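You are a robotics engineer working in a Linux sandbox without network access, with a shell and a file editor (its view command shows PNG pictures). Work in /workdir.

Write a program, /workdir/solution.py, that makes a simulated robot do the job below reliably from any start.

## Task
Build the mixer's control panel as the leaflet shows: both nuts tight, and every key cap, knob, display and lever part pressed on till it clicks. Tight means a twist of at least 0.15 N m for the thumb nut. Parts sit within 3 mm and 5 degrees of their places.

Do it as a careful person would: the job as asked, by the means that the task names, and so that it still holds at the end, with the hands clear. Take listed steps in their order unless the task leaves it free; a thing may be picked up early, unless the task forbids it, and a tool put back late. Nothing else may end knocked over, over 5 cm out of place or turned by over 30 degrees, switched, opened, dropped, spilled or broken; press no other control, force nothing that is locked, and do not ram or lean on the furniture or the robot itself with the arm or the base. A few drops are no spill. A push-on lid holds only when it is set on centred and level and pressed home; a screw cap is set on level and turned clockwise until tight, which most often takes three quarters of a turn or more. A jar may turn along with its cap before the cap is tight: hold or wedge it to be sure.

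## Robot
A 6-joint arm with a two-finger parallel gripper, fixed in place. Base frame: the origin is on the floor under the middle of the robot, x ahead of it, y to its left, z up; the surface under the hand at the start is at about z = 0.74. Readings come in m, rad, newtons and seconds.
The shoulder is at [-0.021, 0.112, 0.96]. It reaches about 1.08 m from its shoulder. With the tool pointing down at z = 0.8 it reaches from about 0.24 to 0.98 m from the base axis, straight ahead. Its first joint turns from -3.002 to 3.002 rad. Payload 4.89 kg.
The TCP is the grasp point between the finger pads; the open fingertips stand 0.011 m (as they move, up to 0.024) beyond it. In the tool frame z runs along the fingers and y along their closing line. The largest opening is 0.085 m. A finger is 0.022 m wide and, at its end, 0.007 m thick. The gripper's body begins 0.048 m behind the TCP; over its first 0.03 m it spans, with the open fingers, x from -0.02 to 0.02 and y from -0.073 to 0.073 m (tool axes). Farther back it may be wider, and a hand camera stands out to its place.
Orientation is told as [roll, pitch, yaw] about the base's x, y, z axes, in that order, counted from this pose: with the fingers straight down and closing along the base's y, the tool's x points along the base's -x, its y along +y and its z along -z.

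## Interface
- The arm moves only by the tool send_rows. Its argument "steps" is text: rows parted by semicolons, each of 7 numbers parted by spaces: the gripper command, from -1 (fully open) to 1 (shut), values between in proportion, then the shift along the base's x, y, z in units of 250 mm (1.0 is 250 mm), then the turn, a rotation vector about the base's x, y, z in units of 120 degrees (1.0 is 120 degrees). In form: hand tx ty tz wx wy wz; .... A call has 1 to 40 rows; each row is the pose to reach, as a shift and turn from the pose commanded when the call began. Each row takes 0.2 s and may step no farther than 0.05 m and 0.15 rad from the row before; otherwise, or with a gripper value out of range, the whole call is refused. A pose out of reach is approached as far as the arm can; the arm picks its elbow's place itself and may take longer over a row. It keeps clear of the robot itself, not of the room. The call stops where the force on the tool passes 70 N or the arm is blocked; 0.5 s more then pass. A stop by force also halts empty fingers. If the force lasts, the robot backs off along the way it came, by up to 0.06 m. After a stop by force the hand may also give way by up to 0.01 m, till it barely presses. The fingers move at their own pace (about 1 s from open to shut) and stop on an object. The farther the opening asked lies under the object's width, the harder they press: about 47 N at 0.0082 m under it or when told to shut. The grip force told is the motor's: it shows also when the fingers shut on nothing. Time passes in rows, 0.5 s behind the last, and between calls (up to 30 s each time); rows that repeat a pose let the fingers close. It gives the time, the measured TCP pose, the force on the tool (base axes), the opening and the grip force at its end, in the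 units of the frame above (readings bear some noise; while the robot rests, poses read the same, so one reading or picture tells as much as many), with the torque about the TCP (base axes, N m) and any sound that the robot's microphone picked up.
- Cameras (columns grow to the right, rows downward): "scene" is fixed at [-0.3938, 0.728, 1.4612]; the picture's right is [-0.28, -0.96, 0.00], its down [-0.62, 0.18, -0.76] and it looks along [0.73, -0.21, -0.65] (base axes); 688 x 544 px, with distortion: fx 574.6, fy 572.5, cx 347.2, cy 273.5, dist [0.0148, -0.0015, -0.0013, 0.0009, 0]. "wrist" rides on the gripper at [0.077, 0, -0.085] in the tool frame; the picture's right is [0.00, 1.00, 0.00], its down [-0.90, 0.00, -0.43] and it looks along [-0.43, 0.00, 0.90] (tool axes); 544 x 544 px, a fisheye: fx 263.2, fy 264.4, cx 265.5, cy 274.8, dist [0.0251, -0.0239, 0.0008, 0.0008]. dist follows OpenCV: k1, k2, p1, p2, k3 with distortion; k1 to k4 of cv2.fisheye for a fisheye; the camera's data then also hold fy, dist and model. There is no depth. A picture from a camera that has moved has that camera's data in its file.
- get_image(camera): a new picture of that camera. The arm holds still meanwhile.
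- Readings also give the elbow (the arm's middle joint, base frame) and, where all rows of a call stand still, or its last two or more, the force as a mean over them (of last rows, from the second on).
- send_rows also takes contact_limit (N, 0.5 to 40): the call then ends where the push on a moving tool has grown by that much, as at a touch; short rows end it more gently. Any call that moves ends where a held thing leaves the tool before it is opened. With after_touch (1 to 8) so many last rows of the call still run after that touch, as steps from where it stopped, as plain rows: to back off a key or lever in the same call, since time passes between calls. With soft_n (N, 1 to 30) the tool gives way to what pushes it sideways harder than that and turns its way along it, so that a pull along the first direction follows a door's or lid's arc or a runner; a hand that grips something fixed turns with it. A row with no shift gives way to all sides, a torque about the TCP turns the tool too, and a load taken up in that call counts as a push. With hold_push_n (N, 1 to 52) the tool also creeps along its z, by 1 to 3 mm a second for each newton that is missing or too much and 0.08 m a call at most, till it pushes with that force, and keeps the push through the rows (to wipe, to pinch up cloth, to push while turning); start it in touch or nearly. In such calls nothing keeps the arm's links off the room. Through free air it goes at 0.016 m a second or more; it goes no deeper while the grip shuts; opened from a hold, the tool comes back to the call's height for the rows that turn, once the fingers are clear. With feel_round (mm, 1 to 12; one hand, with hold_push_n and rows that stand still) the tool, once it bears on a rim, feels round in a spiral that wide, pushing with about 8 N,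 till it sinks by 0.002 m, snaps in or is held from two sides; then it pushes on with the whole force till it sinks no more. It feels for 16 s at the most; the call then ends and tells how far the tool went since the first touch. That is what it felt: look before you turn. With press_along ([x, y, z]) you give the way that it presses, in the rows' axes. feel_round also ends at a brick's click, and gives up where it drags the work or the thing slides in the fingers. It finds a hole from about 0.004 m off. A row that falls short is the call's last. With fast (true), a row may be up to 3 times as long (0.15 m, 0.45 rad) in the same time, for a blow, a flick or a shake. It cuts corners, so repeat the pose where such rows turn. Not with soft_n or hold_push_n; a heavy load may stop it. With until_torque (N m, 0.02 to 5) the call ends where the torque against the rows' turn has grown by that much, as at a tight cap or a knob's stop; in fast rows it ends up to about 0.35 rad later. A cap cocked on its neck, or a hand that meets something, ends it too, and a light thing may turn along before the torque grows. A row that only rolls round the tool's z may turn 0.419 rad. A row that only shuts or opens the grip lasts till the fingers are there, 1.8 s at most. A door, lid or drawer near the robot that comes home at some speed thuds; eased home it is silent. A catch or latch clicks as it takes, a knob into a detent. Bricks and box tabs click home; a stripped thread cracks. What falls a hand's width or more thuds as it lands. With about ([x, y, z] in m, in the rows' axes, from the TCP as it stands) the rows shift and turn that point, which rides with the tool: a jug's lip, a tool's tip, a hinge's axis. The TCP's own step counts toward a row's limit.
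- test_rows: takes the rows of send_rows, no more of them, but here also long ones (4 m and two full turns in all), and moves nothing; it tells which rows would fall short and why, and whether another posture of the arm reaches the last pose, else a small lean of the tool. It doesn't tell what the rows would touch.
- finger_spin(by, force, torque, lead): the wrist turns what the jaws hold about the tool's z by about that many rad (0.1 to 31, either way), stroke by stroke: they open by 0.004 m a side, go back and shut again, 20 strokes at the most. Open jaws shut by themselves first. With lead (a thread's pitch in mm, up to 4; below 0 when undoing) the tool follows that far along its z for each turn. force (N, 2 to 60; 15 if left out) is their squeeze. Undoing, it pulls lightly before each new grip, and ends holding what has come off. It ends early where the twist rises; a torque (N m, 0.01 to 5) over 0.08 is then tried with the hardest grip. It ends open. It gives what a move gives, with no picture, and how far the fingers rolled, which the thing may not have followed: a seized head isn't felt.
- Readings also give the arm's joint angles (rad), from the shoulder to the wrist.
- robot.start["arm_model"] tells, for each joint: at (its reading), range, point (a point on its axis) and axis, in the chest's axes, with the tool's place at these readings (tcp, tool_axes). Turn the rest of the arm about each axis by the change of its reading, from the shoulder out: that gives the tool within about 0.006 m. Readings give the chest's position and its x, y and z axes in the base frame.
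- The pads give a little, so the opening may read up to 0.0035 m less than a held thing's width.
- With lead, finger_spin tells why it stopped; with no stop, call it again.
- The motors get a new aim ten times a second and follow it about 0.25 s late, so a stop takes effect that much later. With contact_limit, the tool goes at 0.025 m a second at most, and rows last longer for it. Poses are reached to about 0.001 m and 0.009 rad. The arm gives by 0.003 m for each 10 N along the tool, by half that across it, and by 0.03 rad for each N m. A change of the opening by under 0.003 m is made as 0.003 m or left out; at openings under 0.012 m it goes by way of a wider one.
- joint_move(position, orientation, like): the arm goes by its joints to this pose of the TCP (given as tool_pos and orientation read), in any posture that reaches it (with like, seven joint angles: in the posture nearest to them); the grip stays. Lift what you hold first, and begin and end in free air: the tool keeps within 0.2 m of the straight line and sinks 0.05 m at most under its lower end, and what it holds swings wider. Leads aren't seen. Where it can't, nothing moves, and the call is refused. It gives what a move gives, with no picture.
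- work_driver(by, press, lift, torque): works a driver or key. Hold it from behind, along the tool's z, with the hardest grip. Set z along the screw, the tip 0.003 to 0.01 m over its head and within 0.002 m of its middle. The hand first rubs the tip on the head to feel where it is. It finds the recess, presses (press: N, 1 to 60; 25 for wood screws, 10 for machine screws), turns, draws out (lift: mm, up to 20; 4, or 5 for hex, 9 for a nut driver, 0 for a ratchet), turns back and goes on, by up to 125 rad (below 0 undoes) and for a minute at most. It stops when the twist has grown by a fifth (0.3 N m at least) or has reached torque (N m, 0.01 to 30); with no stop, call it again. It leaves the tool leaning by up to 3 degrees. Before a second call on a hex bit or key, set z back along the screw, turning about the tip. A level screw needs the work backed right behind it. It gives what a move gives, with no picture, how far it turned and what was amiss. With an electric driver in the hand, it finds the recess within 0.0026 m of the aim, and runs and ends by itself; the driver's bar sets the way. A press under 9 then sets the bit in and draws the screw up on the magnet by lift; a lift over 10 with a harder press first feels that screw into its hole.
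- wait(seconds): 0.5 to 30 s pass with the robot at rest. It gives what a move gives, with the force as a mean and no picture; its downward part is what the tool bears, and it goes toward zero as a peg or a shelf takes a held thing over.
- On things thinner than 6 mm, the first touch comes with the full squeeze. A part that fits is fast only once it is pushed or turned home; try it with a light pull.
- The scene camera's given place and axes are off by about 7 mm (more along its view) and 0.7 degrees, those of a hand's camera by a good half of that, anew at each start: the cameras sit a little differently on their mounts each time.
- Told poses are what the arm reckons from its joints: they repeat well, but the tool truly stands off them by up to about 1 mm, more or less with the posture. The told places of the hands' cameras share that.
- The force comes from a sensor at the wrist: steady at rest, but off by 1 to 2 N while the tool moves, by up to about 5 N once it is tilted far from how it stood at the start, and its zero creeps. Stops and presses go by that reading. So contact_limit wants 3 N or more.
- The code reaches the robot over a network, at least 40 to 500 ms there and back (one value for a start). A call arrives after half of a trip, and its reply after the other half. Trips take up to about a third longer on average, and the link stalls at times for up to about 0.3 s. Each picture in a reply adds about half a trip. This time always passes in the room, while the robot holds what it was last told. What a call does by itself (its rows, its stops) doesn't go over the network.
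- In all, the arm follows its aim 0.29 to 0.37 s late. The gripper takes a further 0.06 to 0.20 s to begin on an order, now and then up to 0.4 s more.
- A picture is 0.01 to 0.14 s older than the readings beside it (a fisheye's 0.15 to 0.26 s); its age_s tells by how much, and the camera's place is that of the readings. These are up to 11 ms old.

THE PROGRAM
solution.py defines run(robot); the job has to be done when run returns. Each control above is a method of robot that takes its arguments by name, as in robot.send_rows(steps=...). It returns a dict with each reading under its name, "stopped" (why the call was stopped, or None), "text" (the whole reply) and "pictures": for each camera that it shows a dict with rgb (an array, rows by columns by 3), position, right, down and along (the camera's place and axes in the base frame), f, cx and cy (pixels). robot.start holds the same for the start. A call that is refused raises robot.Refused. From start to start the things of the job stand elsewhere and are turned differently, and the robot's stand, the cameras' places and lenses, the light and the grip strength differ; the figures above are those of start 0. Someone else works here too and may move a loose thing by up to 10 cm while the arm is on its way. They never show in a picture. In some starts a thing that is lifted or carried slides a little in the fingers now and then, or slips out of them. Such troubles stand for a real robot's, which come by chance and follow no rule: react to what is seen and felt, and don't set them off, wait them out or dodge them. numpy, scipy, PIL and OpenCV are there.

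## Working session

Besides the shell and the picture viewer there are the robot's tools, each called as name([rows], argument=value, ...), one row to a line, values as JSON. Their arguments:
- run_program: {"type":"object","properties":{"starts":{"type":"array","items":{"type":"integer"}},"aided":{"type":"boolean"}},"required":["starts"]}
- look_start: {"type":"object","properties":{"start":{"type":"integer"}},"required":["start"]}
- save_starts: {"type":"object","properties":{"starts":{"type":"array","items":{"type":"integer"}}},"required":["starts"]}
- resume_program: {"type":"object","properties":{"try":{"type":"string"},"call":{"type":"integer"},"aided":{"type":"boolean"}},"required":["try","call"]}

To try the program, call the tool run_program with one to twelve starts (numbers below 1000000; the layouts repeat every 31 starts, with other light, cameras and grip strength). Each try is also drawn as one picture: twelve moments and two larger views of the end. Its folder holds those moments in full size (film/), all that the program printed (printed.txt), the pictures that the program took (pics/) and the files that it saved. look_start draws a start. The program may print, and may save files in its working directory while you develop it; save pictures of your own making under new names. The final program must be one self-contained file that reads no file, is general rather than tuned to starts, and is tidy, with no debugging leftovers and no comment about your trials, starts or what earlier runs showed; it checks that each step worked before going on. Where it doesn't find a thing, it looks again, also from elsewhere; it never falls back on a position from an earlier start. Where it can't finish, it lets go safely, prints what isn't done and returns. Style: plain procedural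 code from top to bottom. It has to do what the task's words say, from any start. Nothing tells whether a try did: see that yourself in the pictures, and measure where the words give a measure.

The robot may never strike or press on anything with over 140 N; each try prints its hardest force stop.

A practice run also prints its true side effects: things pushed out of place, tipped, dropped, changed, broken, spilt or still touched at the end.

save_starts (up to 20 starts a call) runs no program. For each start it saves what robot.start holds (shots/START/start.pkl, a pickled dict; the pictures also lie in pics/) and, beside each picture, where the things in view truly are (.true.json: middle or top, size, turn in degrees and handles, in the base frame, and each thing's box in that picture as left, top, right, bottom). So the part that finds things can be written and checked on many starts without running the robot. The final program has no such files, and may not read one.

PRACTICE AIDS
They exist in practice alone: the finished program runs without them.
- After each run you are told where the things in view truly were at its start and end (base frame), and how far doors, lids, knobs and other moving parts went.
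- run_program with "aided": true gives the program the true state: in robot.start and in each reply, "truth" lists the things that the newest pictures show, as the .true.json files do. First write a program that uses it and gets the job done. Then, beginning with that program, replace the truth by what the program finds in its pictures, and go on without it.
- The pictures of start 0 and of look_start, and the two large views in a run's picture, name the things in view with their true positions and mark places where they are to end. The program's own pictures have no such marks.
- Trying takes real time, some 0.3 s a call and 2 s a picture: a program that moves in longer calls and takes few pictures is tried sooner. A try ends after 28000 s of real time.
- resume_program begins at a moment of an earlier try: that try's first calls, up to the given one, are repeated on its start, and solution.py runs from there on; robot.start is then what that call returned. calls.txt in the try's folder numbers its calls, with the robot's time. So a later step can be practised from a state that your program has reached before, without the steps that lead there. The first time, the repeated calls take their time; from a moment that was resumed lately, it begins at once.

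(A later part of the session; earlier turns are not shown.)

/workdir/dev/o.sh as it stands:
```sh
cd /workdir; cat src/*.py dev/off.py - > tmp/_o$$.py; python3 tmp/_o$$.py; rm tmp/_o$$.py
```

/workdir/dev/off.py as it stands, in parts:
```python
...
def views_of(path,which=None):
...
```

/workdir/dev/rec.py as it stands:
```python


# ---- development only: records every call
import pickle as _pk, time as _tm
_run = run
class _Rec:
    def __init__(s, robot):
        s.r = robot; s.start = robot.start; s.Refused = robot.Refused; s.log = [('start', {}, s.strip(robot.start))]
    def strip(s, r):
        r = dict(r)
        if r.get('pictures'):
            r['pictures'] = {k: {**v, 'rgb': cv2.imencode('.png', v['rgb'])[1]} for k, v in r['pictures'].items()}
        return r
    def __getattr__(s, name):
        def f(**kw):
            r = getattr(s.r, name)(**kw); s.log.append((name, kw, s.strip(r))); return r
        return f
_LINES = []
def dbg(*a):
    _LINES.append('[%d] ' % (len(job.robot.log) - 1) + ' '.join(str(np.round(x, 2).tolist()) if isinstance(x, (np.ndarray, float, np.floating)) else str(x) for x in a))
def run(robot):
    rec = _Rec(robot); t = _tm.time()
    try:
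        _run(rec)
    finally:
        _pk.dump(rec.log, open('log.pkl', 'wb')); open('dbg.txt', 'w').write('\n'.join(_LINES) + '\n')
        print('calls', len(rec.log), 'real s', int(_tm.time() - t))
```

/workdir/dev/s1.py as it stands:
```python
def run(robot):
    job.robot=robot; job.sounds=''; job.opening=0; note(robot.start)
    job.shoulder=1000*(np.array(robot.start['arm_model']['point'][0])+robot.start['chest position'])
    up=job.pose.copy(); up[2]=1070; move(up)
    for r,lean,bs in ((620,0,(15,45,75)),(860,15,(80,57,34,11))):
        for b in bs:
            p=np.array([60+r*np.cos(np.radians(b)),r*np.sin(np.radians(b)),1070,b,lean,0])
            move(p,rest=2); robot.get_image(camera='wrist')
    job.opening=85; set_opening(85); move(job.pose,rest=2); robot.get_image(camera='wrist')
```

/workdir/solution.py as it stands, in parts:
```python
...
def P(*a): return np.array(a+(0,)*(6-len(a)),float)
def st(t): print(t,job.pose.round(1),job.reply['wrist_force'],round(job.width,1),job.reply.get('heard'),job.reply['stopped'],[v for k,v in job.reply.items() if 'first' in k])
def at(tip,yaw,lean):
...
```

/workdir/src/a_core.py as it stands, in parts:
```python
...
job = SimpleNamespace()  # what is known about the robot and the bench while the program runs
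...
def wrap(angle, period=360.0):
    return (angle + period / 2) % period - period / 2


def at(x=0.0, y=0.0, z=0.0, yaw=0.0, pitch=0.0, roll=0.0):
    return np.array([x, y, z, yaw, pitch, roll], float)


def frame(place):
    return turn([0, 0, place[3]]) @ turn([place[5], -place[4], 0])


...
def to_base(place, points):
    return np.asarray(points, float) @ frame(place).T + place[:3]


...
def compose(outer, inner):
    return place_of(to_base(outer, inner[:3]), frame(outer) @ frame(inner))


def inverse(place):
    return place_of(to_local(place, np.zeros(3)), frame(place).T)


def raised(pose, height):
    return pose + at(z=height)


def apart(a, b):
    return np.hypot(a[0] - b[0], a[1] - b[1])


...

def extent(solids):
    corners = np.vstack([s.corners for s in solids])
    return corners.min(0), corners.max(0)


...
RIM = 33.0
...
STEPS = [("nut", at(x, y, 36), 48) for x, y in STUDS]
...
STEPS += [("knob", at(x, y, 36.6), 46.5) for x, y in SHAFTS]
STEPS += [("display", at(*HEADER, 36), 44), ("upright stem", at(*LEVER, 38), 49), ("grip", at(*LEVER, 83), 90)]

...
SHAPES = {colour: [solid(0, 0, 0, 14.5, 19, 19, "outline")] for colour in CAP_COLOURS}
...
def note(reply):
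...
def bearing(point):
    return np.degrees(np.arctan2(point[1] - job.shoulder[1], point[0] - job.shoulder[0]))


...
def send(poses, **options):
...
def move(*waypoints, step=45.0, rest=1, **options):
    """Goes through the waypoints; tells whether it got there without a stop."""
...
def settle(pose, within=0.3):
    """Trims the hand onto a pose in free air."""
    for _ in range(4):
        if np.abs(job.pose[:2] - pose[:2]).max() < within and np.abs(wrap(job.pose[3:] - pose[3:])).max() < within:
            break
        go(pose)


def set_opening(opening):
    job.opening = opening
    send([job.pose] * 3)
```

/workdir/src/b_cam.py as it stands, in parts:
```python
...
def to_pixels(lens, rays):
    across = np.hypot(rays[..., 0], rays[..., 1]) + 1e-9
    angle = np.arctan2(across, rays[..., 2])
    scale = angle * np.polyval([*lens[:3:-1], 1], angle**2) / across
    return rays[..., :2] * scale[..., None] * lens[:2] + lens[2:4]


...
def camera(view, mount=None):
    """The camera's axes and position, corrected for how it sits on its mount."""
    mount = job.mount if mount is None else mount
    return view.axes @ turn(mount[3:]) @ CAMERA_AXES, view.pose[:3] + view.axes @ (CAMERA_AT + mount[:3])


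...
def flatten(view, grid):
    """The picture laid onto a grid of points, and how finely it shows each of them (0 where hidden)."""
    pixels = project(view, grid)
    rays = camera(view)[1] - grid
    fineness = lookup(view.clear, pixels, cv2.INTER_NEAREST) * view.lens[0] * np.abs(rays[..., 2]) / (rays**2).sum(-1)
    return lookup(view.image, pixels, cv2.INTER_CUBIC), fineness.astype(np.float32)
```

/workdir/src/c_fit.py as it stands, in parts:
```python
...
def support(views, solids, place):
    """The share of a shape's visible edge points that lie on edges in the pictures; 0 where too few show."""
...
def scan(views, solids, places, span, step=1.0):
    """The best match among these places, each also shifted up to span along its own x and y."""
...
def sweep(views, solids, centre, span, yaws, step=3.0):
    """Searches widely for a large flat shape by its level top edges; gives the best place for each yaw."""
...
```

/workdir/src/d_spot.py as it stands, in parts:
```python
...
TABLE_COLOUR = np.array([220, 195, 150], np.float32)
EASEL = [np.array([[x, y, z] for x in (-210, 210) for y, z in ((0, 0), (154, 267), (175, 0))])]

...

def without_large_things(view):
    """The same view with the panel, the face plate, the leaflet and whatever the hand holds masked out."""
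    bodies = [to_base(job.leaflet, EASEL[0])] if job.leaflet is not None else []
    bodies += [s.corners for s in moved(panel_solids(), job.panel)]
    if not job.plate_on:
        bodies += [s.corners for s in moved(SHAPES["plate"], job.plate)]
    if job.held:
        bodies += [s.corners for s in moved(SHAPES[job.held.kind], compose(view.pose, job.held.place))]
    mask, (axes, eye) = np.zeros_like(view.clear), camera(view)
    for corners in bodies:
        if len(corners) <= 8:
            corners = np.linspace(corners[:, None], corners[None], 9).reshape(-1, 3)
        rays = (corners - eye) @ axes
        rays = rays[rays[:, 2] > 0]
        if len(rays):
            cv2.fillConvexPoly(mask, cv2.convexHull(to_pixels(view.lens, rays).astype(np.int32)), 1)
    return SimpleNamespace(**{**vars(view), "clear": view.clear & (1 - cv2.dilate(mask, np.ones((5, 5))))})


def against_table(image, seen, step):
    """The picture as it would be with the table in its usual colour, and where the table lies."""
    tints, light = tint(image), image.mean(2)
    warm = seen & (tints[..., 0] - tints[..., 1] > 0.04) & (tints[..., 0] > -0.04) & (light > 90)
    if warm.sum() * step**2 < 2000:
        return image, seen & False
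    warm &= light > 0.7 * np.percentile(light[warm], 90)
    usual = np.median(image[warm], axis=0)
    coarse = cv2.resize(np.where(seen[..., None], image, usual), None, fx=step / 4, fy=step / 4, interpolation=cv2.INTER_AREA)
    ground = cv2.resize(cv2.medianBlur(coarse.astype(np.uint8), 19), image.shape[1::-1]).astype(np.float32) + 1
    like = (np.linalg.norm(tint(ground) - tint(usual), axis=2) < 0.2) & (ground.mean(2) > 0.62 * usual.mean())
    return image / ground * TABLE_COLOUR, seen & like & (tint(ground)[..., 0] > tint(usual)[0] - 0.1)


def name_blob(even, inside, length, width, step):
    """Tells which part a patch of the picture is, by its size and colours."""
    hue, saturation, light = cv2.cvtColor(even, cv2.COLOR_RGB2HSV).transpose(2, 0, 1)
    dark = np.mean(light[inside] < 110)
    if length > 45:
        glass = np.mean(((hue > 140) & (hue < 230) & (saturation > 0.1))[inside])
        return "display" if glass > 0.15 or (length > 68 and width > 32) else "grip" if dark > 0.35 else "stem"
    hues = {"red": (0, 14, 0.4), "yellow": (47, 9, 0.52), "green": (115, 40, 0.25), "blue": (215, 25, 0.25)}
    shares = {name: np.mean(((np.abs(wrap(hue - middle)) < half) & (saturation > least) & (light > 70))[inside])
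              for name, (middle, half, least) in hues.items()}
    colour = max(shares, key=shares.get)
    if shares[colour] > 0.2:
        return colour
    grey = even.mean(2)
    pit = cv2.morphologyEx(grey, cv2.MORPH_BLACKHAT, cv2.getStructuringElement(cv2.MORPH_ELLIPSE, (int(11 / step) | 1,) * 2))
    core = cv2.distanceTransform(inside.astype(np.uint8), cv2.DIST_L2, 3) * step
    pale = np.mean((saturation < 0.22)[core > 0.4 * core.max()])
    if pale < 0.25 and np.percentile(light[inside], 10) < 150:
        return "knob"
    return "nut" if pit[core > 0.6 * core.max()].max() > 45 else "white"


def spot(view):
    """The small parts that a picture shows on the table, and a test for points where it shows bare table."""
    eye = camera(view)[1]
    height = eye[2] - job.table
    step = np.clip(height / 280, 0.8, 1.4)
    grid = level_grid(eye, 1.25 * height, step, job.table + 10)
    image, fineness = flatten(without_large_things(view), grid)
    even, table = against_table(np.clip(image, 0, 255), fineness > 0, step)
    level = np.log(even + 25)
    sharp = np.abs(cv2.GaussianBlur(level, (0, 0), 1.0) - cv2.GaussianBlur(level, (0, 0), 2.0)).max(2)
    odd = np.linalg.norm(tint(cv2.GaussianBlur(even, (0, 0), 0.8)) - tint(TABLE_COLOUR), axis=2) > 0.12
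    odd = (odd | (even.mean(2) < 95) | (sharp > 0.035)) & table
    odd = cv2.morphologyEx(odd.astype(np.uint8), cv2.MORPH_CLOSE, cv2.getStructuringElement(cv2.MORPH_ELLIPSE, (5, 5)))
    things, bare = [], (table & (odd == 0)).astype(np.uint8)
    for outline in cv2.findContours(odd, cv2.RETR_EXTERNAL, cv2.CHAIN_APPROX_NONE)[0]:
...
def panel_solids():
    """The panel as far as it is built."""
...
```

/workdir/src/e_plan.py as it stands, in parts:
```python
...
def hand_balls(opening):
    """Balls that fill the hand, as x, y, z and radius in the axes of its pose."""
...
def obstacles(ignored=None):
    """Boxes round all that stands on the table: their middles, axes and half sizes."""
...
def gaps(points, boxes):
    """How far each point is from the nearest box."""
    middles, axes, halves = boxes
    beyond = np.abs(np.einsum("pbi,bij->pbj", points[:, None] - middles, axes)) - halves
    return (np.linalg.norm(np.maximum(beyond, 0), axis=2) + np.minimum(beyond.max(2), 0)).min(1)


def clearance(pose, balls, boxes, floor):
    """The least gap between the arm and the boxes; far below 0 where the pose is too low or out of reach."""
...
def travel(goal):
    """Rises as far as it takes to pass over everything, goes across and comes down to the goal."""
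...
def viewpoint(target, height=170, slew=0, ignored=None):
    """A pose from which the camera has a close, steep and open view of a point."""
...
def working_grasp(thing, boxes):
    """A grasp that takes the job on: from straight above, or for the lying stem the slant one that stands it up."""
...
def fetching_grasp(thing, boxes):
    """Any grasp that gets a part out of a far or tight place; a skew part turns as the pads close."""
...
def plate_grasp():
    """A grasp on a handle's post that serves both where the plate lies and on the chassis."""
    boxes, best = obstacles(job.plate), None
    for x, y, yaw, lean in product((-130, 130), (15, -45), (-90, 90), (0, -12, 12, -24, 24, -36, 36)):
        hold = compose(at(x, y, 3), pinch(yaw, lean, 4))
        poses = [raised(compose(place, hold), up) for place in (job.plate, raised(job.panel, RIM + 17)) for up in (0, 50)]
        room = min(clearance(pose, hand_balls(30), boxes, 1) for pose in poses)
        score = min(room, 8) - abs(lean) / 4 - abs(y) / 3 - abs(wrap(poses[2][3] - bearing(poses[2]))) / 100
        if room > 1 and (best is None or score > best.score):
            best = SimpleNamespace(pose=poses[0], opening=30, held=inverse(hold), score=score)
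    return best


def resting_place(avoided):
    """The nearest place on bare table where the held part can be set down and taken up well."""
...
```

```bash
cd /workdir; grep -l finger_spin dev/*.py; grep -h -B6 -A4 finger_spin dev/e*.py | cut -c1-220 | head -40; grep -h -i -E "stopped|spin|roll" runs/0{07,08,09,10}_start0/printed.txt | cut -c1-330 | head -14
```

```text
dev/e5.py
    t=ch(108,58,0)
    mv([t[0],t[1],860]); servo([t[0],t[1],822],Y(50))
    r=snap('above'); tr(r,'nut')
    r=mv(here()-[0,0,20],contact_limit=4,step=0.001,tag='lower')
    r=snap('low'); tr(r,'nut')
    for i in range(5):
        r=sync(robot.finger_spin(by=12,force=15,torque=0.25,lead=1.0),'spin'); print(r['text'].split('chest axes')[1][50:]); S.g=gcmd(r['grip_width'])
        r=snap('low'); tr(r,'nut')
    save()
lower move [0.571  0.366  0.7946] | 80.5 [0.4392, 0.5394, 0.8168] [-0.019, -0.002, -2.468] F [0.2, -0.5, -1.7] M [-0.09, -0.12, 0.02] w 0.0087 46.8 {'stopped in row 13': "the force on the tool changed by as much as was asked; the commanded pose now lies on the row's line, as far along as the tool got"}
{'X': 266.65, 'Y': 948.26, 'Z': 807.12, 'yaw': -116.59, 'roll': -0.15, 'pitch': -1.21}
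lower move [0.4712 0.4972 0.8005] | 28.8 [0.4717, 0.4976, 0.8043] [0.023, 0.0, 0.86] F [0.1, 0.1, -2.5] M [-0.13, -0.29, 0.0] w 0.0092 47.0 {'stopped in row 27': "the force on the tool changed by as much as was asked; the commanded pose now lies on the row's line, as far along as the tool got"}
lower move [0.4819 0.5443 0.8017] | 59.6 [0.4822, 0.5446, 0.817] [0.0, 0.002, 0.878] F [0.2, 0.0, -0.1] M [-0.04, 0.05, 0.01] w 0.0213 47.1 {'stopped in row 10': "the force on the tool changed by as much as was asked; the commanded pose now lies on the row's line, as far along as the tool got"}
spin | 101.7 [0.4821, 0.5445, 0.8157] [0.003, -0.003, -1.698] F [0.4, 0.0, -0.1] M [0.0, 0.06, -0.01] w 0.0319 0.1 {'mean force': '[0.3, 0.04, 0.18]', 'fingers rolled': '12.008', 'strokes': '5'}
fingers rolled: 12.008
spin | 153.3 [0.4826, 0.5441, 0.8133] [-0.014, -0.012, -1.126] F [0.3, -0.1, 0.1] M [0.02, 0.06, 0.0] w 0.0308 0.0 {'mean force': '[0.18, -0.15, 0.25]', 'fingers rolled': '12.008', 'strokes': '5'}
fingers rolled: 12.008
spin | 205.8 [0.482, 0.545, 0.8127] [-0.016, -0.005, -0.559] F [0.5, -0.3, -0.2] M [0.03, 0.07, 0.0] w 0.0308 0.1 {'mean force': '[0.81, -0.26, -0.12]', 'fingers rolled': '12.008', 'strokes': '5'}
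fingers rolled: 12.008
spin | 241.5 [0.4822, 0.545, 0.8118] [-0.014, 0.007, 0.801] F [0.1, -0.2, 0.0] M [0.02, 0.02, 0.0] w 0.0311 0.1 {'mean force': '[0.0, 0.01, 0.07]', 'fingers rolled': '4.555', 'strokes': '4'}
fingers rolled: 4.555
stopped: the twist at the wrist rose to the torque asked for
spin | 254.5 [0.4824, 0.5451, 0.812] [-0.011, 0.007, 0.708] F [0.2, -0.6, 0.6] M [0.08, 0.02, 0.01] w 0.0308 0.0 {'mean force': '[0.06, -0.4, 0.47]', 'fingers rolled': '0.017', 'strokes': '2'}
```

```bash
cd /workdir; python3 - <<'E'
p='/workdir/src/d_spot.py'; s=open(p).read()
old=s[s.index('def without_large_things'):s.index('def against_table')]
new='''def masked(view, bodies=()):
    """The same view without what the hand holds, and without the solids of these corners."""
    if job.held:
        bodies = [*bodies, *corners_of(SHAPES[job.held.kind], compose(view.pose, job.held.place))]
    mask, (axes, eye) = np.zeros_like(view.clear), camera(view)
    for corners in bodies:
        if len(corners) <= 8:
            corners = np.linspace(corners[:, None], corners[None], 9).reshape(-1, 3)
        rays = (corners - eye) @ axes
        rays = rays[rays[:, 2] > 0]
        if len(rays):
            cv2.fillConvexPoly(mask, cv2.convexHull(to_pixels(view.lens, rays).astype(np.int32)), 1)
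    return SimpleNamespace(**{**vars(view), "clear": view.clear & (1 - cv2.dilate(mask, np.ones((5, 5))))})


def large_things():
    bodies = [to_base(job.leaflet, EASEL), *corners_of(panel_solids(), job.panel)]
    return bodies if job.plate is None else bodies + corners_of(SHAPES["plate"], job.plate)


'''
s=s.replace(old,new).replace('flatten(without_large_things(view), grid)','flatten(masked(view, large_things()), grid)')
s=s.replace('EASEL = [np.array([[x, y, z] for x in (-210, 210) for y, z in ((0, 0), (154, 267), (175, 0))])]','EASEL = [[x, y, z] for x in (-210, 210) for y, z in ((0, 0), (154, 267), (175, 0))]')
s=s.replace('''    if shares[colour] > 0.2:''','''    if shares[colour] > 0.12:''')
open(p,'w').write(s)
p='/workdir/src/a_core.py'; s=open(p).read()
s=s.replace('''def extent(solids):''','''def corners_of(solids, place):
    return [to_base(place, s.corners) for s in solids]


def extent(solids):''')
open(p,'w').write(s)
E
cat > src/f_look.py <<'E'


# ------------------------------------------------------------------ keeping track of things

SURVEY = [(620, 0, 15), (620, 0, 45), (620, 0, 75), (860, 15, 80), (860, 15, 57), (860, 15, 34), (860, 15, 11)]


def polar(radius, angle, height, lean=0):
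    return at(*job.shoulder[:2] + radius * frame(at(yaw=angle))[:2, 0], height, angle, lean)


def forget(thing):
    job.loose = [other for other in job.loose if other is not thing]


def take_stock(view):
    """Brings the list of loose parts and the map of free table up to date with a picture."""
    things, bare = spot(view)
    job.room = np.maximum(job.room, bare(job.spots))
    job.loose = [thing for thing in job.loose if bare(thing.place)[0] < 7]
    for seen in things:
        known = min(job.loose, key=lambda thing: apart(thing.place, seen.place), default=None)
        if known is None or apart(known.place, seen.place) > 20:
            known = SimpleNamespace(place=seen.place, fineness=0, votes={}, doubts=0)
            job.loose.append(known)
        if seen.fineness > known.fineness:
            known.place, known.fineness = seen.place, seen.fineness
        weight = seen.fineness**3 * (1 if seen.kind in ("nut", "white") else 3)
        known.votes[seen.kind] = known.votes.get(seen.kind, 0) + weight
        known.kind = max(known.votes, key=known.votes.get)


def look(pose):
    travel(pose)
    view = shoot()
    take_stock(view)
    return view


def search(views, solids, turns=np.arange(0, 360, 3.0), slack=(4, 4)):
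    """Finds a large thing anywhere on the table."""
    places = sweep(views, solids, at(480, 640, job.table), 480, turns)
    places = [places[0], *[place for place in places if abs(wrap(place[3] - places[0][3])) > 20][:2]]
    places = [fit(views, solids, scan(views, solids, [place], slack, 2), at(9, 9, 0, 3), (5, 3, 2)) for place in places]
    shares = [support(views, solids, place) for place in places]
    dbg("search", *[p[:4] for p in places], np.array(shares))
    return places[np.argmax(shares)] if max(shares) > 0.45 else None


def survey():
    """Looks over the whole table from above and finds all that is on it."""
    for slew in (0, 9, -9):
        views = []
        for radius, lean, angle in SURVEY:
            go(raised(job.pose, 1070 - job.pose[2]), polar(radius, angle + slew, 1070, lean), rest=2)
            views.append(shoot())
        rest = [masked(view) for view in views]
        panel = search(rest, [s for s in panel_solids() if s.corners[-1, 2] > 32 and s.corners[-1, 2] != 37.6])
        if panel is None:
            continue
        job.panel = fit(rest, panel_solids(), panel, at(9, 9, 3, 3), (5, 3, 2), job.mount_doubt)
        job.table = job.panel[2]
        rest = [masked(view, corners_of(panel_solids()[:1], job.panel)) for view in views]
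        job.leaflet = search(rest, SHAPES["leaflet"], np.arange(-100, 10, 2.0), (60, 4))
        wanted = not job.plate_on and not job.held
        job.plate = search(rest, SHAPES["plate"]) if wanted else None
        if job.leaflet is not None and (job.plate is not None or not wanted):
            job.loose = []
            for view in views:
                take_stock(view)
            dbg("survey", job.panel, job.mount, *["%s%d,%d" % (t.kind, *t.place[:2]) for t in job.loose])
            return
    raise LookupError("the chassis, the face plate or the leaflet can't be found")


def calibrate():
    """Learns how the camera sits on the hand from views of the chassis from all sides."""
    views = [look(viewpoint(raised(job.panel, 45), height, slew))
             for height, slew in ((150, -115), (220, -40), (150, 35), (220, 110))]
    job.panel = fit(views, SHAPES["chassis"], follow(views, SHAPES["chassis"], job.panel), at(4, 4, 3, 1),
                    (5, 3, 2, 1.5), job.mount_doubt)
    job.table, job.mount_doubt = job.panel[2], at()
    dbg("calibrated", job.panel, job.mount, support(views, SHAPES["chassis"], job.panel))


def follow(views, solids, place):
    """Where a large thing stands now; if it has gone from its place, the table is looked over anew."""
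    views = [masked(view) for view in views]
    now = fit(views, solids, scan(views, solids, [place], (6, 6), 1.5), at(4, 4, 0, 2))
    dbg("follow", compose(inverse(place), now)[[0, 1, 3]], support(views, solids, now))
    if support(views, solids, now) < 0.45:
        survey()
        raise RuntimeError("the chassis or the face plate has been moved")
    return now


def outline_match(view, kind, place):
    """The place near this one where a part's shape fits a picture best, and how well."""
    solids, period = SHAPES[kind], PERIODS[kind]
    yaws = {15: [0], 90: range(0, 90, 9)}.get(period, [a + b for a in range(0, period, 180) for b in range(-18, 19, 6)])
    span = (7, 7) if period <= 90 else (26, 8)
    place = scan([view], solids, [place + at(yaw=yaw) for yaw in yaws], span)
    place = fit([view], solids, place, at(2, 2, 0, 0 if period == 15 else 6), (3, 2, 1.5))
    return place, support([view], solids, place)


def examine(thing):
    """Looks closely at a loose part to make sure what it is and exactly how it lies."""
    middle = to_base(thing.place, np.mean(extent(SHAPES[thing.kind]), 0) * [1, 1, 0])
    view = look(viewpoint(at(*middle), 175, slew=60 * thing.doubts, ignored=thing))
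    if all(other is not thing for other in job.loose):
        return False
    place, share = outline_match(view, thing.kind, thing.place)
    dbg("examine", thing.kind, place, share, {k: round(float(v), 1) for k, v in thing.votes.items()})
    if share < 0.5:
        thing.doubts, thing.fineness = thing.doubts + 1, 0
        return False
    thing.place, thing.fineness = place, np.inf
    return True


def find(kinds):
    """A loose part of one of these kinds, looked at closely; searches anew if none is known."""
    for attempt in range(3):
        for _ in range(12):
            wanted = [thing for thing in job.loose if thing.kind in kinds and thing.doubts < 3]
            unsure = [thing for thing in job.loose if thing.fineness < 1 and thing.doubts < 1]
            if not wanted and not unsure:
                break
            thing = min(wanted or unsure, key=lambda t: 1000 * t.doubts + apart(t.place, job.shoulder))
            if examine(thing) and thing.kind in kinds:
                return thing
        survey()
    raise LookupError("no %s part can be found" % kinds[0])
E
cat > src/g_job.py <<'E'


# ------------------------------------------------------------------ handling


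def back_off(height=50):
    """Takes any push off the hand, then rises."""
    move(raised(job.pose, height), rest=2)


def take(kind, grasp):
    job.opening = grasp.opening
    travel(raised(grasp.pose, 50))
    settle(raised(grasp.pose, 26))
    go(grasp.pose, contact_limit=6, step=5)
    set_opening(0)
    dbg("took", kind, job.pose, job.width)
    if abs(job.width - WIDTHS[kind]) > 2.5:
        set_opening(grasp.opening)
        raise RuntimeError("the grasp missed")
    job.held = SimpleNamespace(kind=kind, place=grasp.held)


def release(spare=10):
    push = job.reply["wrist_force"][2]
    if push > 6:
        send([raised(job.pose, 0.3 * push)] * 2)
    held, job.held = job.held, None
    set_opening(job.width + spare)
    return compose(job.pose, held.place)


def put_down():
    """Sets the held part down on the table."""
    kind, tried = job.held.kind, []
    while True:
        place = resting_place(tried)
        pose = compose(place, inverse(job.held.place))
        look(raised(pose, 50))
        if gaps(place[None, :3], obstacles())[0] > np.abs(extent(SHAPES[kind])[1][:2]).max() + 15:
            break
        tried.append(place)
    settle(raised(pose, 14))
    move(raised(pose, -2), contact_limit=3, step=1)
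    dbg("put down", kind, place, job.pose - pose)
    release(12)
    job.loose.append(SimpleNamespace(kind=kind, place=place, fineness=np.inf, votes={kind: 100}, doubts=0))
    back_off()


def pick_up(kind):
    """Takes a part from straight above; one that lies far, tight or flat is first set down where that works."""
    for _ in range(5):
        thing = find([kind, "stem"] if kind == "upright stem" else [kind])
        boxes = obstacles(thing)
        working = working_grasp(thing, boxes)
        grasp = working or fetching_grasp(thing, boxes)
        if grasp is None:
            thing.doubts += 1
            continue
        take(thing.kind, grasp)
        forget(thing)
        go(raised(job.pose, 50))
        if working and thing.kind == kind:
            return
        if working:
            job.held = SimpleNamespace(kind=kind, place=compose(grasp.held, STOOD_UP))
        put_down()
    raise RuntimeError("the part can't be taken")


def recover():
    """Gets the hand clear and empty after something has gone wrong."""
    if job.held and abs(job.width - WIDTHS[job.held.kind]) > 4:
        job.held = None
    back_off(30 if job.pose[2] < job.table + 130 else 0)
    if job.held and job.held.kind != "plate":
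        put_down()


# ------------------------------------------------------------------ the steps


def plate_in_hand():
    """Measures how the face plate hangs in the fingers."""
    view = shoot()
    place = fit([view], SHAPES["plate"], compose(view.pose, job.held.place), at(2, 3, 3, 1.5, 2, 2), (6, 4, 2.5, 1.5))
    job.held.place = compose(inverse(view.pose), place)
    dbg("plate in hand", job.held.place, support([view], SHAPES["plate"], place))
    return view


def over_chassis(height, shift=at()):
    return compose(compose(raised(job.panel, RIM + height), shift), inverse(job.held.place))


def fit_plate():
    job.plate = follow([look(viewpoint(raised(job.plate, 35), 200))], SHAPES["plate"], job.plate)
    grasp = plate_grasp()
    if grasp is None:
        raise RuntimeError("the face plate's handles are out of reach")
    job.opening = grasp.opening
    inward = at(np.sign(-inverse(grasp.held)[0]) * 90)
    views = [look(compose(compose(raised(job.panel, RIM + up), shift), inverse(grasp.held)))
             for up, shift in ((80, inward), (45, at()))]
    job.panel = follow(views, SHAPES["chassis"], job.panel)
    job.plate = follow([look(raised(compose(job.plate, inverse(grasp.held)), 50))], SHAPES["plate"], job.plate)
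    grasp.pose = compose(job.plate, inverse(grasp.held))
    take("plate", grasp)
    job.plate = None
    go(raised(job.pose, 60), rest=2, step=20)
    plate_in_hand()
    travel(over_chassis(45, inward))
    follow([shoot()], SHAPES["chassis"], job.panel)
    go(over_chassis(45), over_chassis(24), rest=2, step=20)
    plate_in_hand()
    settle(over_chassis(19), 0.15)
    move(over_chassis(-2), contact_limit=5, step=1)
    dbg("lowered", job.pose - over_chassis(0), job.reply["wrist_force"], job.reply["moment"])
    plate_in_hand()
    dbg("plate on chassis", compose(inverse(job.panel), compose(job.pose, job.held.place)))
    job.plate = release(20)
    back_off()
    view = look(viewpoint(raised(job.panel, 60), 170))
    place = fit([view], SHAPES["plate"], job.plate, at(3, 3, 4, 1, 3, 3), (6, 4, 2.5, 1.5))
    dbg("plate lies", compose(inverse(job.panel), place), support([view], SHAPES["plate"], place))
    job.plate, job.plate_on = None, True


def line_up(seat, top):
    """Brings the held part just over its post; gives the hand's pose with the part seated."""
    def seated(spin):
        return compose(compose(job.panel, seat + at(yaw=spin)), inverse(job.held.place))

    balls, boxes = hand_balls(job.width), obstacles()
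    spin = max((0, 180), key=lambda spin: min(0, *(clearance(raised(seated(spin), up), balls, boxes, 0) for up in (40, 60)))
               - abs(wrap(seated(spin)[3] - bearing(seated(spin)) + 10)) / 100)
    above = top - seat[2]
    travel(raised(seated(spin), above + 30))
    view = shoot()
    job.panel = follow([view], panel_solids(), job.panel)
    solids, expected = SHAPES[job.held.kind], compose(view.pose, job.held.place)
    place = fit([view], solids, scan([view], solids, [expected], (8, 0), 0.5), at(2), (2, 1.5))
    dbg("in hand", compose(inverse(expected), place)[0], support([view], solids, place), job.width)
    job.held.place = compose(inverse(view.pose), place)
    settle(raised(seated(spin), above + 6), 0.2)
    return seated(spin)


def press_home(pose):
    move(raised(pose, -2), contact_limit=3, step=1)
    dbg("touch", job.pose - pose, job.reply["wrist_force"], job.sounds.split())
    send([job.pose] * 5, hold_push_n=10, feel_round=3)
    dbg("felt", job.pose - pose, job.reply["wrist_force"], job.sounds.split(), job.reply["stopped"])
    for force in (16, 23, 30, 37):
        if "snap" in job.sounds:
            break
        send([job.pose] * 8, hold_push_n=force)
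        dbg("push", force, job.pose - pose, job.reply["wrist_force"], job.sounds.split())
    release()


def screw_home(pose):
    move(raised(pose, -2), contact_limit=4, step=1)
    dbg("touch", job.pose - pose, job.reply["wrist_force"], job.sounds.split())
    for _ in range(7):
        note(job.robot.finger_spin(by=12, force=15, torque=0.25, lead=1.0))
        dbg("spin", job.pose - pose, job.reply["stopped"], job.reply["text"].split("\n")[-3:])
        if "rose to the torque" in job.reply["text"]:
            break
    job.held, job.opening = None, job.width


def fit_part(kind, seat, top):
    pick_up(kind)
    pose = line_up(seat, top)
    job.sounds = ""
    (screw_home if kind == "nut" else press_home)(pose)
    back_off(40)
    view = shoot()
    job.panel = follow([view], panel_solids(), job.panel)
    expected = compose(job.panel, seat)
    place = fit([view], SHAPES[kind], expected, at(0.3, 0.3, 4, 0 if PERIODS[kind] < 90 else 3), (5, 3, 2))
    dbg("SEATED", kind, compose(inverse(expected), place)[:4], support([view], SHAPES[kind], place), job.sounds.split())
    job.fitted.append((kind, seat))


def attempt(step, *details):
    for _ in range(5):
        try:
            return step(*details)
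        except RuntimeError as trouble:
            print("Trying again:", trouble)
            dbg("TROUBLE", trouble)
            recover()
    raise LookupError("it went wrong too often")


def run(robot):
    job.robot, job.sounds, job.opening, job.table = robot, "", 30, 740.0
    job.shoulder = 1000 * (np.array(robot.start["arm_model"]["point"][0]) + robot.start["chest position"])
    job.mount, job.mount_doubt = at(), at(4, 4, 4, 0.5, 0.5, 0.5)
    job.held, job.plate_on, job.fitted = None, False, []
    job.spots = np.array([polar(radius, angle, 760)[:3] for radius in range(480, 861, 20) for angle in range(8, 88, 2)])
    job.room = np.zeros(len(job.spots))
    note(robot.start)
    survey()
    attempt(calibrate)
    attempt(fit_plate)
    for step in STEPS:
        attempt(fit_part, *step)
    back_off(80)
E
cat src/*.py dev/rec.py > solution.py; python3 -m pyflakes solution.py 2>&1 | head
dev/o.sh <<'E'
for p in sorted(glob.glob('runs/013*')):
    t0=time.time(); V=views_of(p)[:7]; it=iter(V*3)
    def shoot(): return next(it)
    def go(*a,**k): pass
    job.mount, job.mount_doubt = at(), at(4, 4, 4, 0.5, 0.5, 0.5); job.held, job.plate_on, job.fitted = None, False, []; job.opening=30
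    job.spots = np.array([polar(radius, angle, 760)[:3] for radius in range(480, 861, 20) for angle in range(8, 88, 2)]); job.room = np.zeros(len(job.spots))
    _d=dbg; dbg=lambda *a:_d(*a) if a[0]=='search' else None
    survey(); dbg=_d; t1=time.time()
    g=plate_grasp(); out=[]
    for t in job.loose:
        b=obstacles(t); w=working_grasp(t,b); f=w or fetching_grasp(t,b)
        try: viewpoint(t.place,175,ignored=t); vp=''
        except RuntimeError: vp='NOVIEW'
        if not w or vp: out.append((t.kind,int(apart(t.place,job.shoulder)),f and int(f.pose[4]),vp))
    print(p,len(job.loose),round(t1-t0),round(time.time()-t1,1),g.pose.round(),(job.room>35).sum(),out)
    exec(open('src/b_cam.py').read())
E
```

```text
python3.13: No module named pyflakes
search [554.81, 542.77, 740.0, -52.41] [551.35, 540.26, 740.0, 129.77] [553.64, 540.04, 740.0, 126.23] [0.6, 0.37, 0.36]
search [615.58, 822.43, 739.4, -46.63] [551.31, 973.85, 739.4, -69.85] [549.2, 969.75, 739.4, -67.94] [0.98, 0.41, 0.37]
search [341.66, 914.8, 739.4, 143.98] [341.96, 914.96, 739.4, -35.93] [345.49, 918.98, 739.4, -37.94] [0.84, 0.41, 0.42]
runs/013_start42 19 19 0.9 [ 225.  975.  773. -126.  -24.    0.] 190 [('green', 912, 12, ''), ('yellow', 914, 12, ''), ('white', 1228, None, 'NOVIEW'), ('green', 1049, 42, '')]
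search [552.74, 536.23, 740.0, -133.28] [548.57, 540.41, 740.0, 46.67] [545.4, 536.1, 740.0, 45.23] [0.88, 0.5, 0.5]
search [643.71, 759.99, 740.91, -49.49] [590.19, 893.82, 740.91, -71.98] [591.44, 904.85, 740.91, -73.94] [0.99, 0.48, 0.47]
search [246.6, 868.61, 740.91, -46.83] [244.36, 865.56, 740.91, 135.15] [242.82, 862.76, 740.91, 132.12] [0.85, 0.46, 0.52]
runs/013_start43 19 19 1.2 [346. 784. 772.  43.   0.   0.] 161 [('stem', 746, 0, ''), ('green', 931, 12, ''), ('knob', 970, 21, ''), ('nut', 913, 12, ''), ('display', 817, None, ''), ('display', 798, None, '')]
search [491.39, 608.59, 740.0, -44.82] [486.5, 605.5, 740.0, 134.5] [486.42, 603.76, 740.0, 133.15] [0.58, 0.44, 0.45]
search [628.36, 822.22, 739.9, -44.73] [378.12, 179.81, 739.9, -66.06] [373.8, 218.5, 739.9, -74.03] [0.91, 0.39, 0.44]
search [298.62, 951.94, 739.9, -35.39] [300.64, 949.97, 739.9, 144.35] [178.15, 962.58, 739.9, 145.67] [0.8, 0.44, 0.34]
runs/013_start49 18 19 0.5 [412. 887. 773.  55.  12.   0.] 188 [('green', 916, 12, ''), ('red', 965, 21, '')]
search [498.85, 434.96, 740.0, -51.36] [495.03, 431.6, 740.0, 127.99] [494.17, 433.19, 740.0, 126.73] [0.87, 0.44, 0.42]
search [638.35, 639.85, 739.69, -35.4] [559.58, 731.24, 739.69, -58.36] [554.11, 778.19, 739.69, -59.54] [0.94, 0.34, 0.38]
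search [322.8, 743.17, 739.69, -46.45] [323.05, 742.86, 739.69, 133.58] [322.95, 743.11, 739.69, 133.45] [0.84, 0.48, 0.47]
runs/013_start50 18 20 0.5 [423. 659. 771.  44.   0.   0.] 188 [('yellow', 984, 21, '')]
search [544.55, 510.9, 740.0, 128.45] [535.82, 519.96, 740.0, -51.3] [531.26, 517.9, 740.0, -48.15] [0.5, 0.35, 0.34]
search [660.74, 725.56, 739.24, -45.01] [596.64, 864.71, 739.24, -67.18] [600.69, 868.34, 739.24, -70.4] [0.98, 0.43, 0.4]
search [344.28, 801.79, 739.24, -41.64] [344.64, 801.62, 739.24, 138.32] [343.49, 800.44, 739.24, 139.33] [0.84, 0.51, 0.47]
runs/013_start56 18 20 0.7 [ 255.  897.  772. -132.  -12.   -0.] 154 [('yellow', 930, 12, ''), ('nut', 1024, 31, ''), ('stem', 975, 42, '')]
search [618.65, 557.93, 740.0, -150.82] [610.7, 560.06, 740.0, 29.24] [616.25, 562.15, 740.0, 27.9] [0.81, 0.48, 0.47]
search [770.49, 727.09, 738.82, -45.32] [700.57, 868.75, 738.82, -67.85] [710.39, 872.38, 738.82, -70.08] [0.99, 0.49, 0.5]
search [416.7, 858.47, 738.82, -42.56] [416.74, 858.4, 738.82, 137.34] [414.51, 851.26, 738.82, 133.22] [0.81, 0.5, 0.43]
runs/013_start57 18 20 0.8 [523. 782. 770.  47.   0.   0.] 138 [('nut', 972, 21, ''), ('stem', 925, 21, ''), ('green', 981, 32, ''), ('blue', 1035, -49, '')]
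```

```bash
cd /workdir; python3 - <<'E'
p='/workdir/src/f_look.py'; s=open(p).read()
old=s[s.index('def search('):s.index('def survey(')]
new='''def search(views, solids, turns=np.arange(0, 360, 3.0), slack=(4, 4), mount_spread=at()):
    """Finds a large thing anywhere on the table."""
    flat = [s for s in solids if len(solids) < 4 or np.ptp(s.corners[:, 0]) > 15 or s.shade > 0]
    places = sweep(views, flat, at(480, 640, job.table), 480, turns)
    rival = next(place for place in places if abs(wrap(place[3] - places[0][3])) > 20)
    mount, found = job.mount, []
    for place in (places[0], rival):
        job.mount = mount
        place = fit(views, solids, scan(views, solids, [place], slack, 2), at(9, 9, 0, 3), (6, 4))
        place = fit(views, solids, place, at(9, 9, 3 * mount_spread.any(), 3), (5, 3, 2), mount_spread)
        found.append((support(views, solids, place), place, job.mount))
    dbg("search", *[np.r_[f[0], f[1][:4]] for f in found])
    share, place, fitted_mount = max(found, key=lambda entry: entry[0])
    job.mount = fitted_mount if share > 0.6 else mount
    return place if share > 0.6 else None


'''
s=s.replace(old,new)
old=s[s.index('        panel = search(rest'):s.index('        rest = [masked(view, corners_of')]
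new='''        panel = search(rest, panel_solids(), mount_spread=job.mount_doubt)
        if panel is None:
            continue
        job.panel, job.table = panel, panel[2]
'''
s=s.replace(old,new).replace('support(views, solids, now) < 0.45','support(views, solids, now) < 0.55')
open(p,'w').write(s)
E
cat src/*.py dev/rec.py > solution.py
dev/o.sh <<'E'
for p in sorted(glob.glob('runs/013*')):
    t0=time.time(); V=views_of(p)[:7]; it=iter(V*3)
    def shoot(): return next(it)
    def go(*a,**k): pass
    job.mount, job.mount_doubt = at(), at(4, 4, 4, 0.5, 0.5, 0.5); job.held, job.plate_on, job.fitted = None, False, []; job.opening=30
    job.spots = np.array([polar(radius, angle, 760)[:3] for radius in range(480, 861, 20) for angle in range(8, 88, 2)]); job.room = np.zeros(len(job.spots))
    o=[]; _d=dbg; dbg=lambda *a:o.append([round(x[0],2) for x in a[1:]]) if a[0]=='search' else None
    survey(); dbg=_d; t1=time.time(); print(p,round(t1-t0),np.array(o).tolist())
    exec(open('src/b_cam.py').read())
E
```

```text
runs/013_start42 17 [[0.88, 0.37], [0.98, 0.38], [0.84, 0.41]]
runs/013_start43 17 [[0.91, 0.48], [0.99, 0.5], [0.85, 0.63]]
runs/013_start49 17 [[0.87, 0.41], [0.91, 0.4], [0.8, 0.38]]
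runs/013_start50 19 [[0.88, 0.4], [0.94, 0.38], [0.84, 0.48]]
runs/013_start56 18 [[0.87, 0.36], [0.98, 0.49], [0.84, 0.5]]
runs/013_start57 18 [[0.93, 0.48], [0.99, 0.48], [0.81, 0.5]]
```

run_program(starts=[0])

```text
start 0: the program ran to its end; ended at 1285 s after 453 calls; force stops 0; side effects: none; picture: runs/015_start0/film.png
truly, at the start (base frame, m): panel chassis middle [0.362, 0.57, 0.764], turned -40.0 degrees; face plate middle [0.269, 0.949, 0.756], turned -117.0 degrees; thumb nut middle [0.541, 0.6, 0.748], turned -76.0 degrees; thumb nut middle [0.524, 0.655, 0.748], turned -71.0 degrees; red key cap middle [0.056, 0.633, 0.747], turned 42.0 degrees; red key cap middle [0.27, 0.447, 0.747], turned 120.0 degrees; red key cap middle [0.151, 0.635, 0.747], turned 89.0 degrees; red key cap middle [0.112, 0.79, 0.747], turned 123.0 degrees; green key cap middle [0.414, 0.281, 0.747], turned -167.0 degrees; green key cap middle [0.673, 0.455, 0.747], turned 90.0 degrees; green key cap middle [0.512, 0.379, 0.747], turned 119.0 degrees; green key cap middle [0.567, 0.515, 0.747], turned 45.0 degrees; white key cap middle [0.631, 0.403, 0.747], turned 46.0 degrees; yellow key cap middle [0.457, 0.249, 0.747], turned -142.0 degrees; blue key cap middle [0.656, 0.248, 0.747], turned -125.0 degrees; audio knob middle [0.46, 0.41, 0.749], turned 94.0 degrees
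truly, at the end (base frame, m): panel chassis middle [0.362, 0.568, 0.764], turned -40.0 degrees; face plate middle [0.362, 0.568, 0.789], turned -40.0 degrees; thumb nut middle [0.317, 0.682, 0.784], turned 127.0 degrees; thumb nut middle [0.482, 0.542, 0.784], turned 171.0 degrees; red key cap middle [0.306, 0.605, 0.785], turned 49.0 degrees; red key cap middle [0.284, 0.623, 0.785], turned -130.0 degrees; red key cap middle [0.327, 0.587, 0.785], turned 140.0 degrees; red key cap middle [0.348, 0.569, 0.785], turned 140.0 degrees; green key cap middle [0.256, 0.59, 0.785], turned -40.0 degrees; green key cap middle [0.32, 0.535, 0.785], turned -130.0 degrees; green key cap middle [0.277, 0.572, 0.785], turned -131.0 degrees; green key cap middle [0.299, 0.553, 0.785], turned 139.0 degrees; white key cap middle [0.348, 0.511, 0.785], turned 140.0 degrees; yellow key cap middle [0.371, 0.492, 0.785], turned 140.0 degrees; blue key cap middle [0.388, 0.535, 0.785], turned 140.0 degrees; audio knob middle [0.416, 0.582, 0.786], turned -54.0 degrees
calls 454 real s 2246
```

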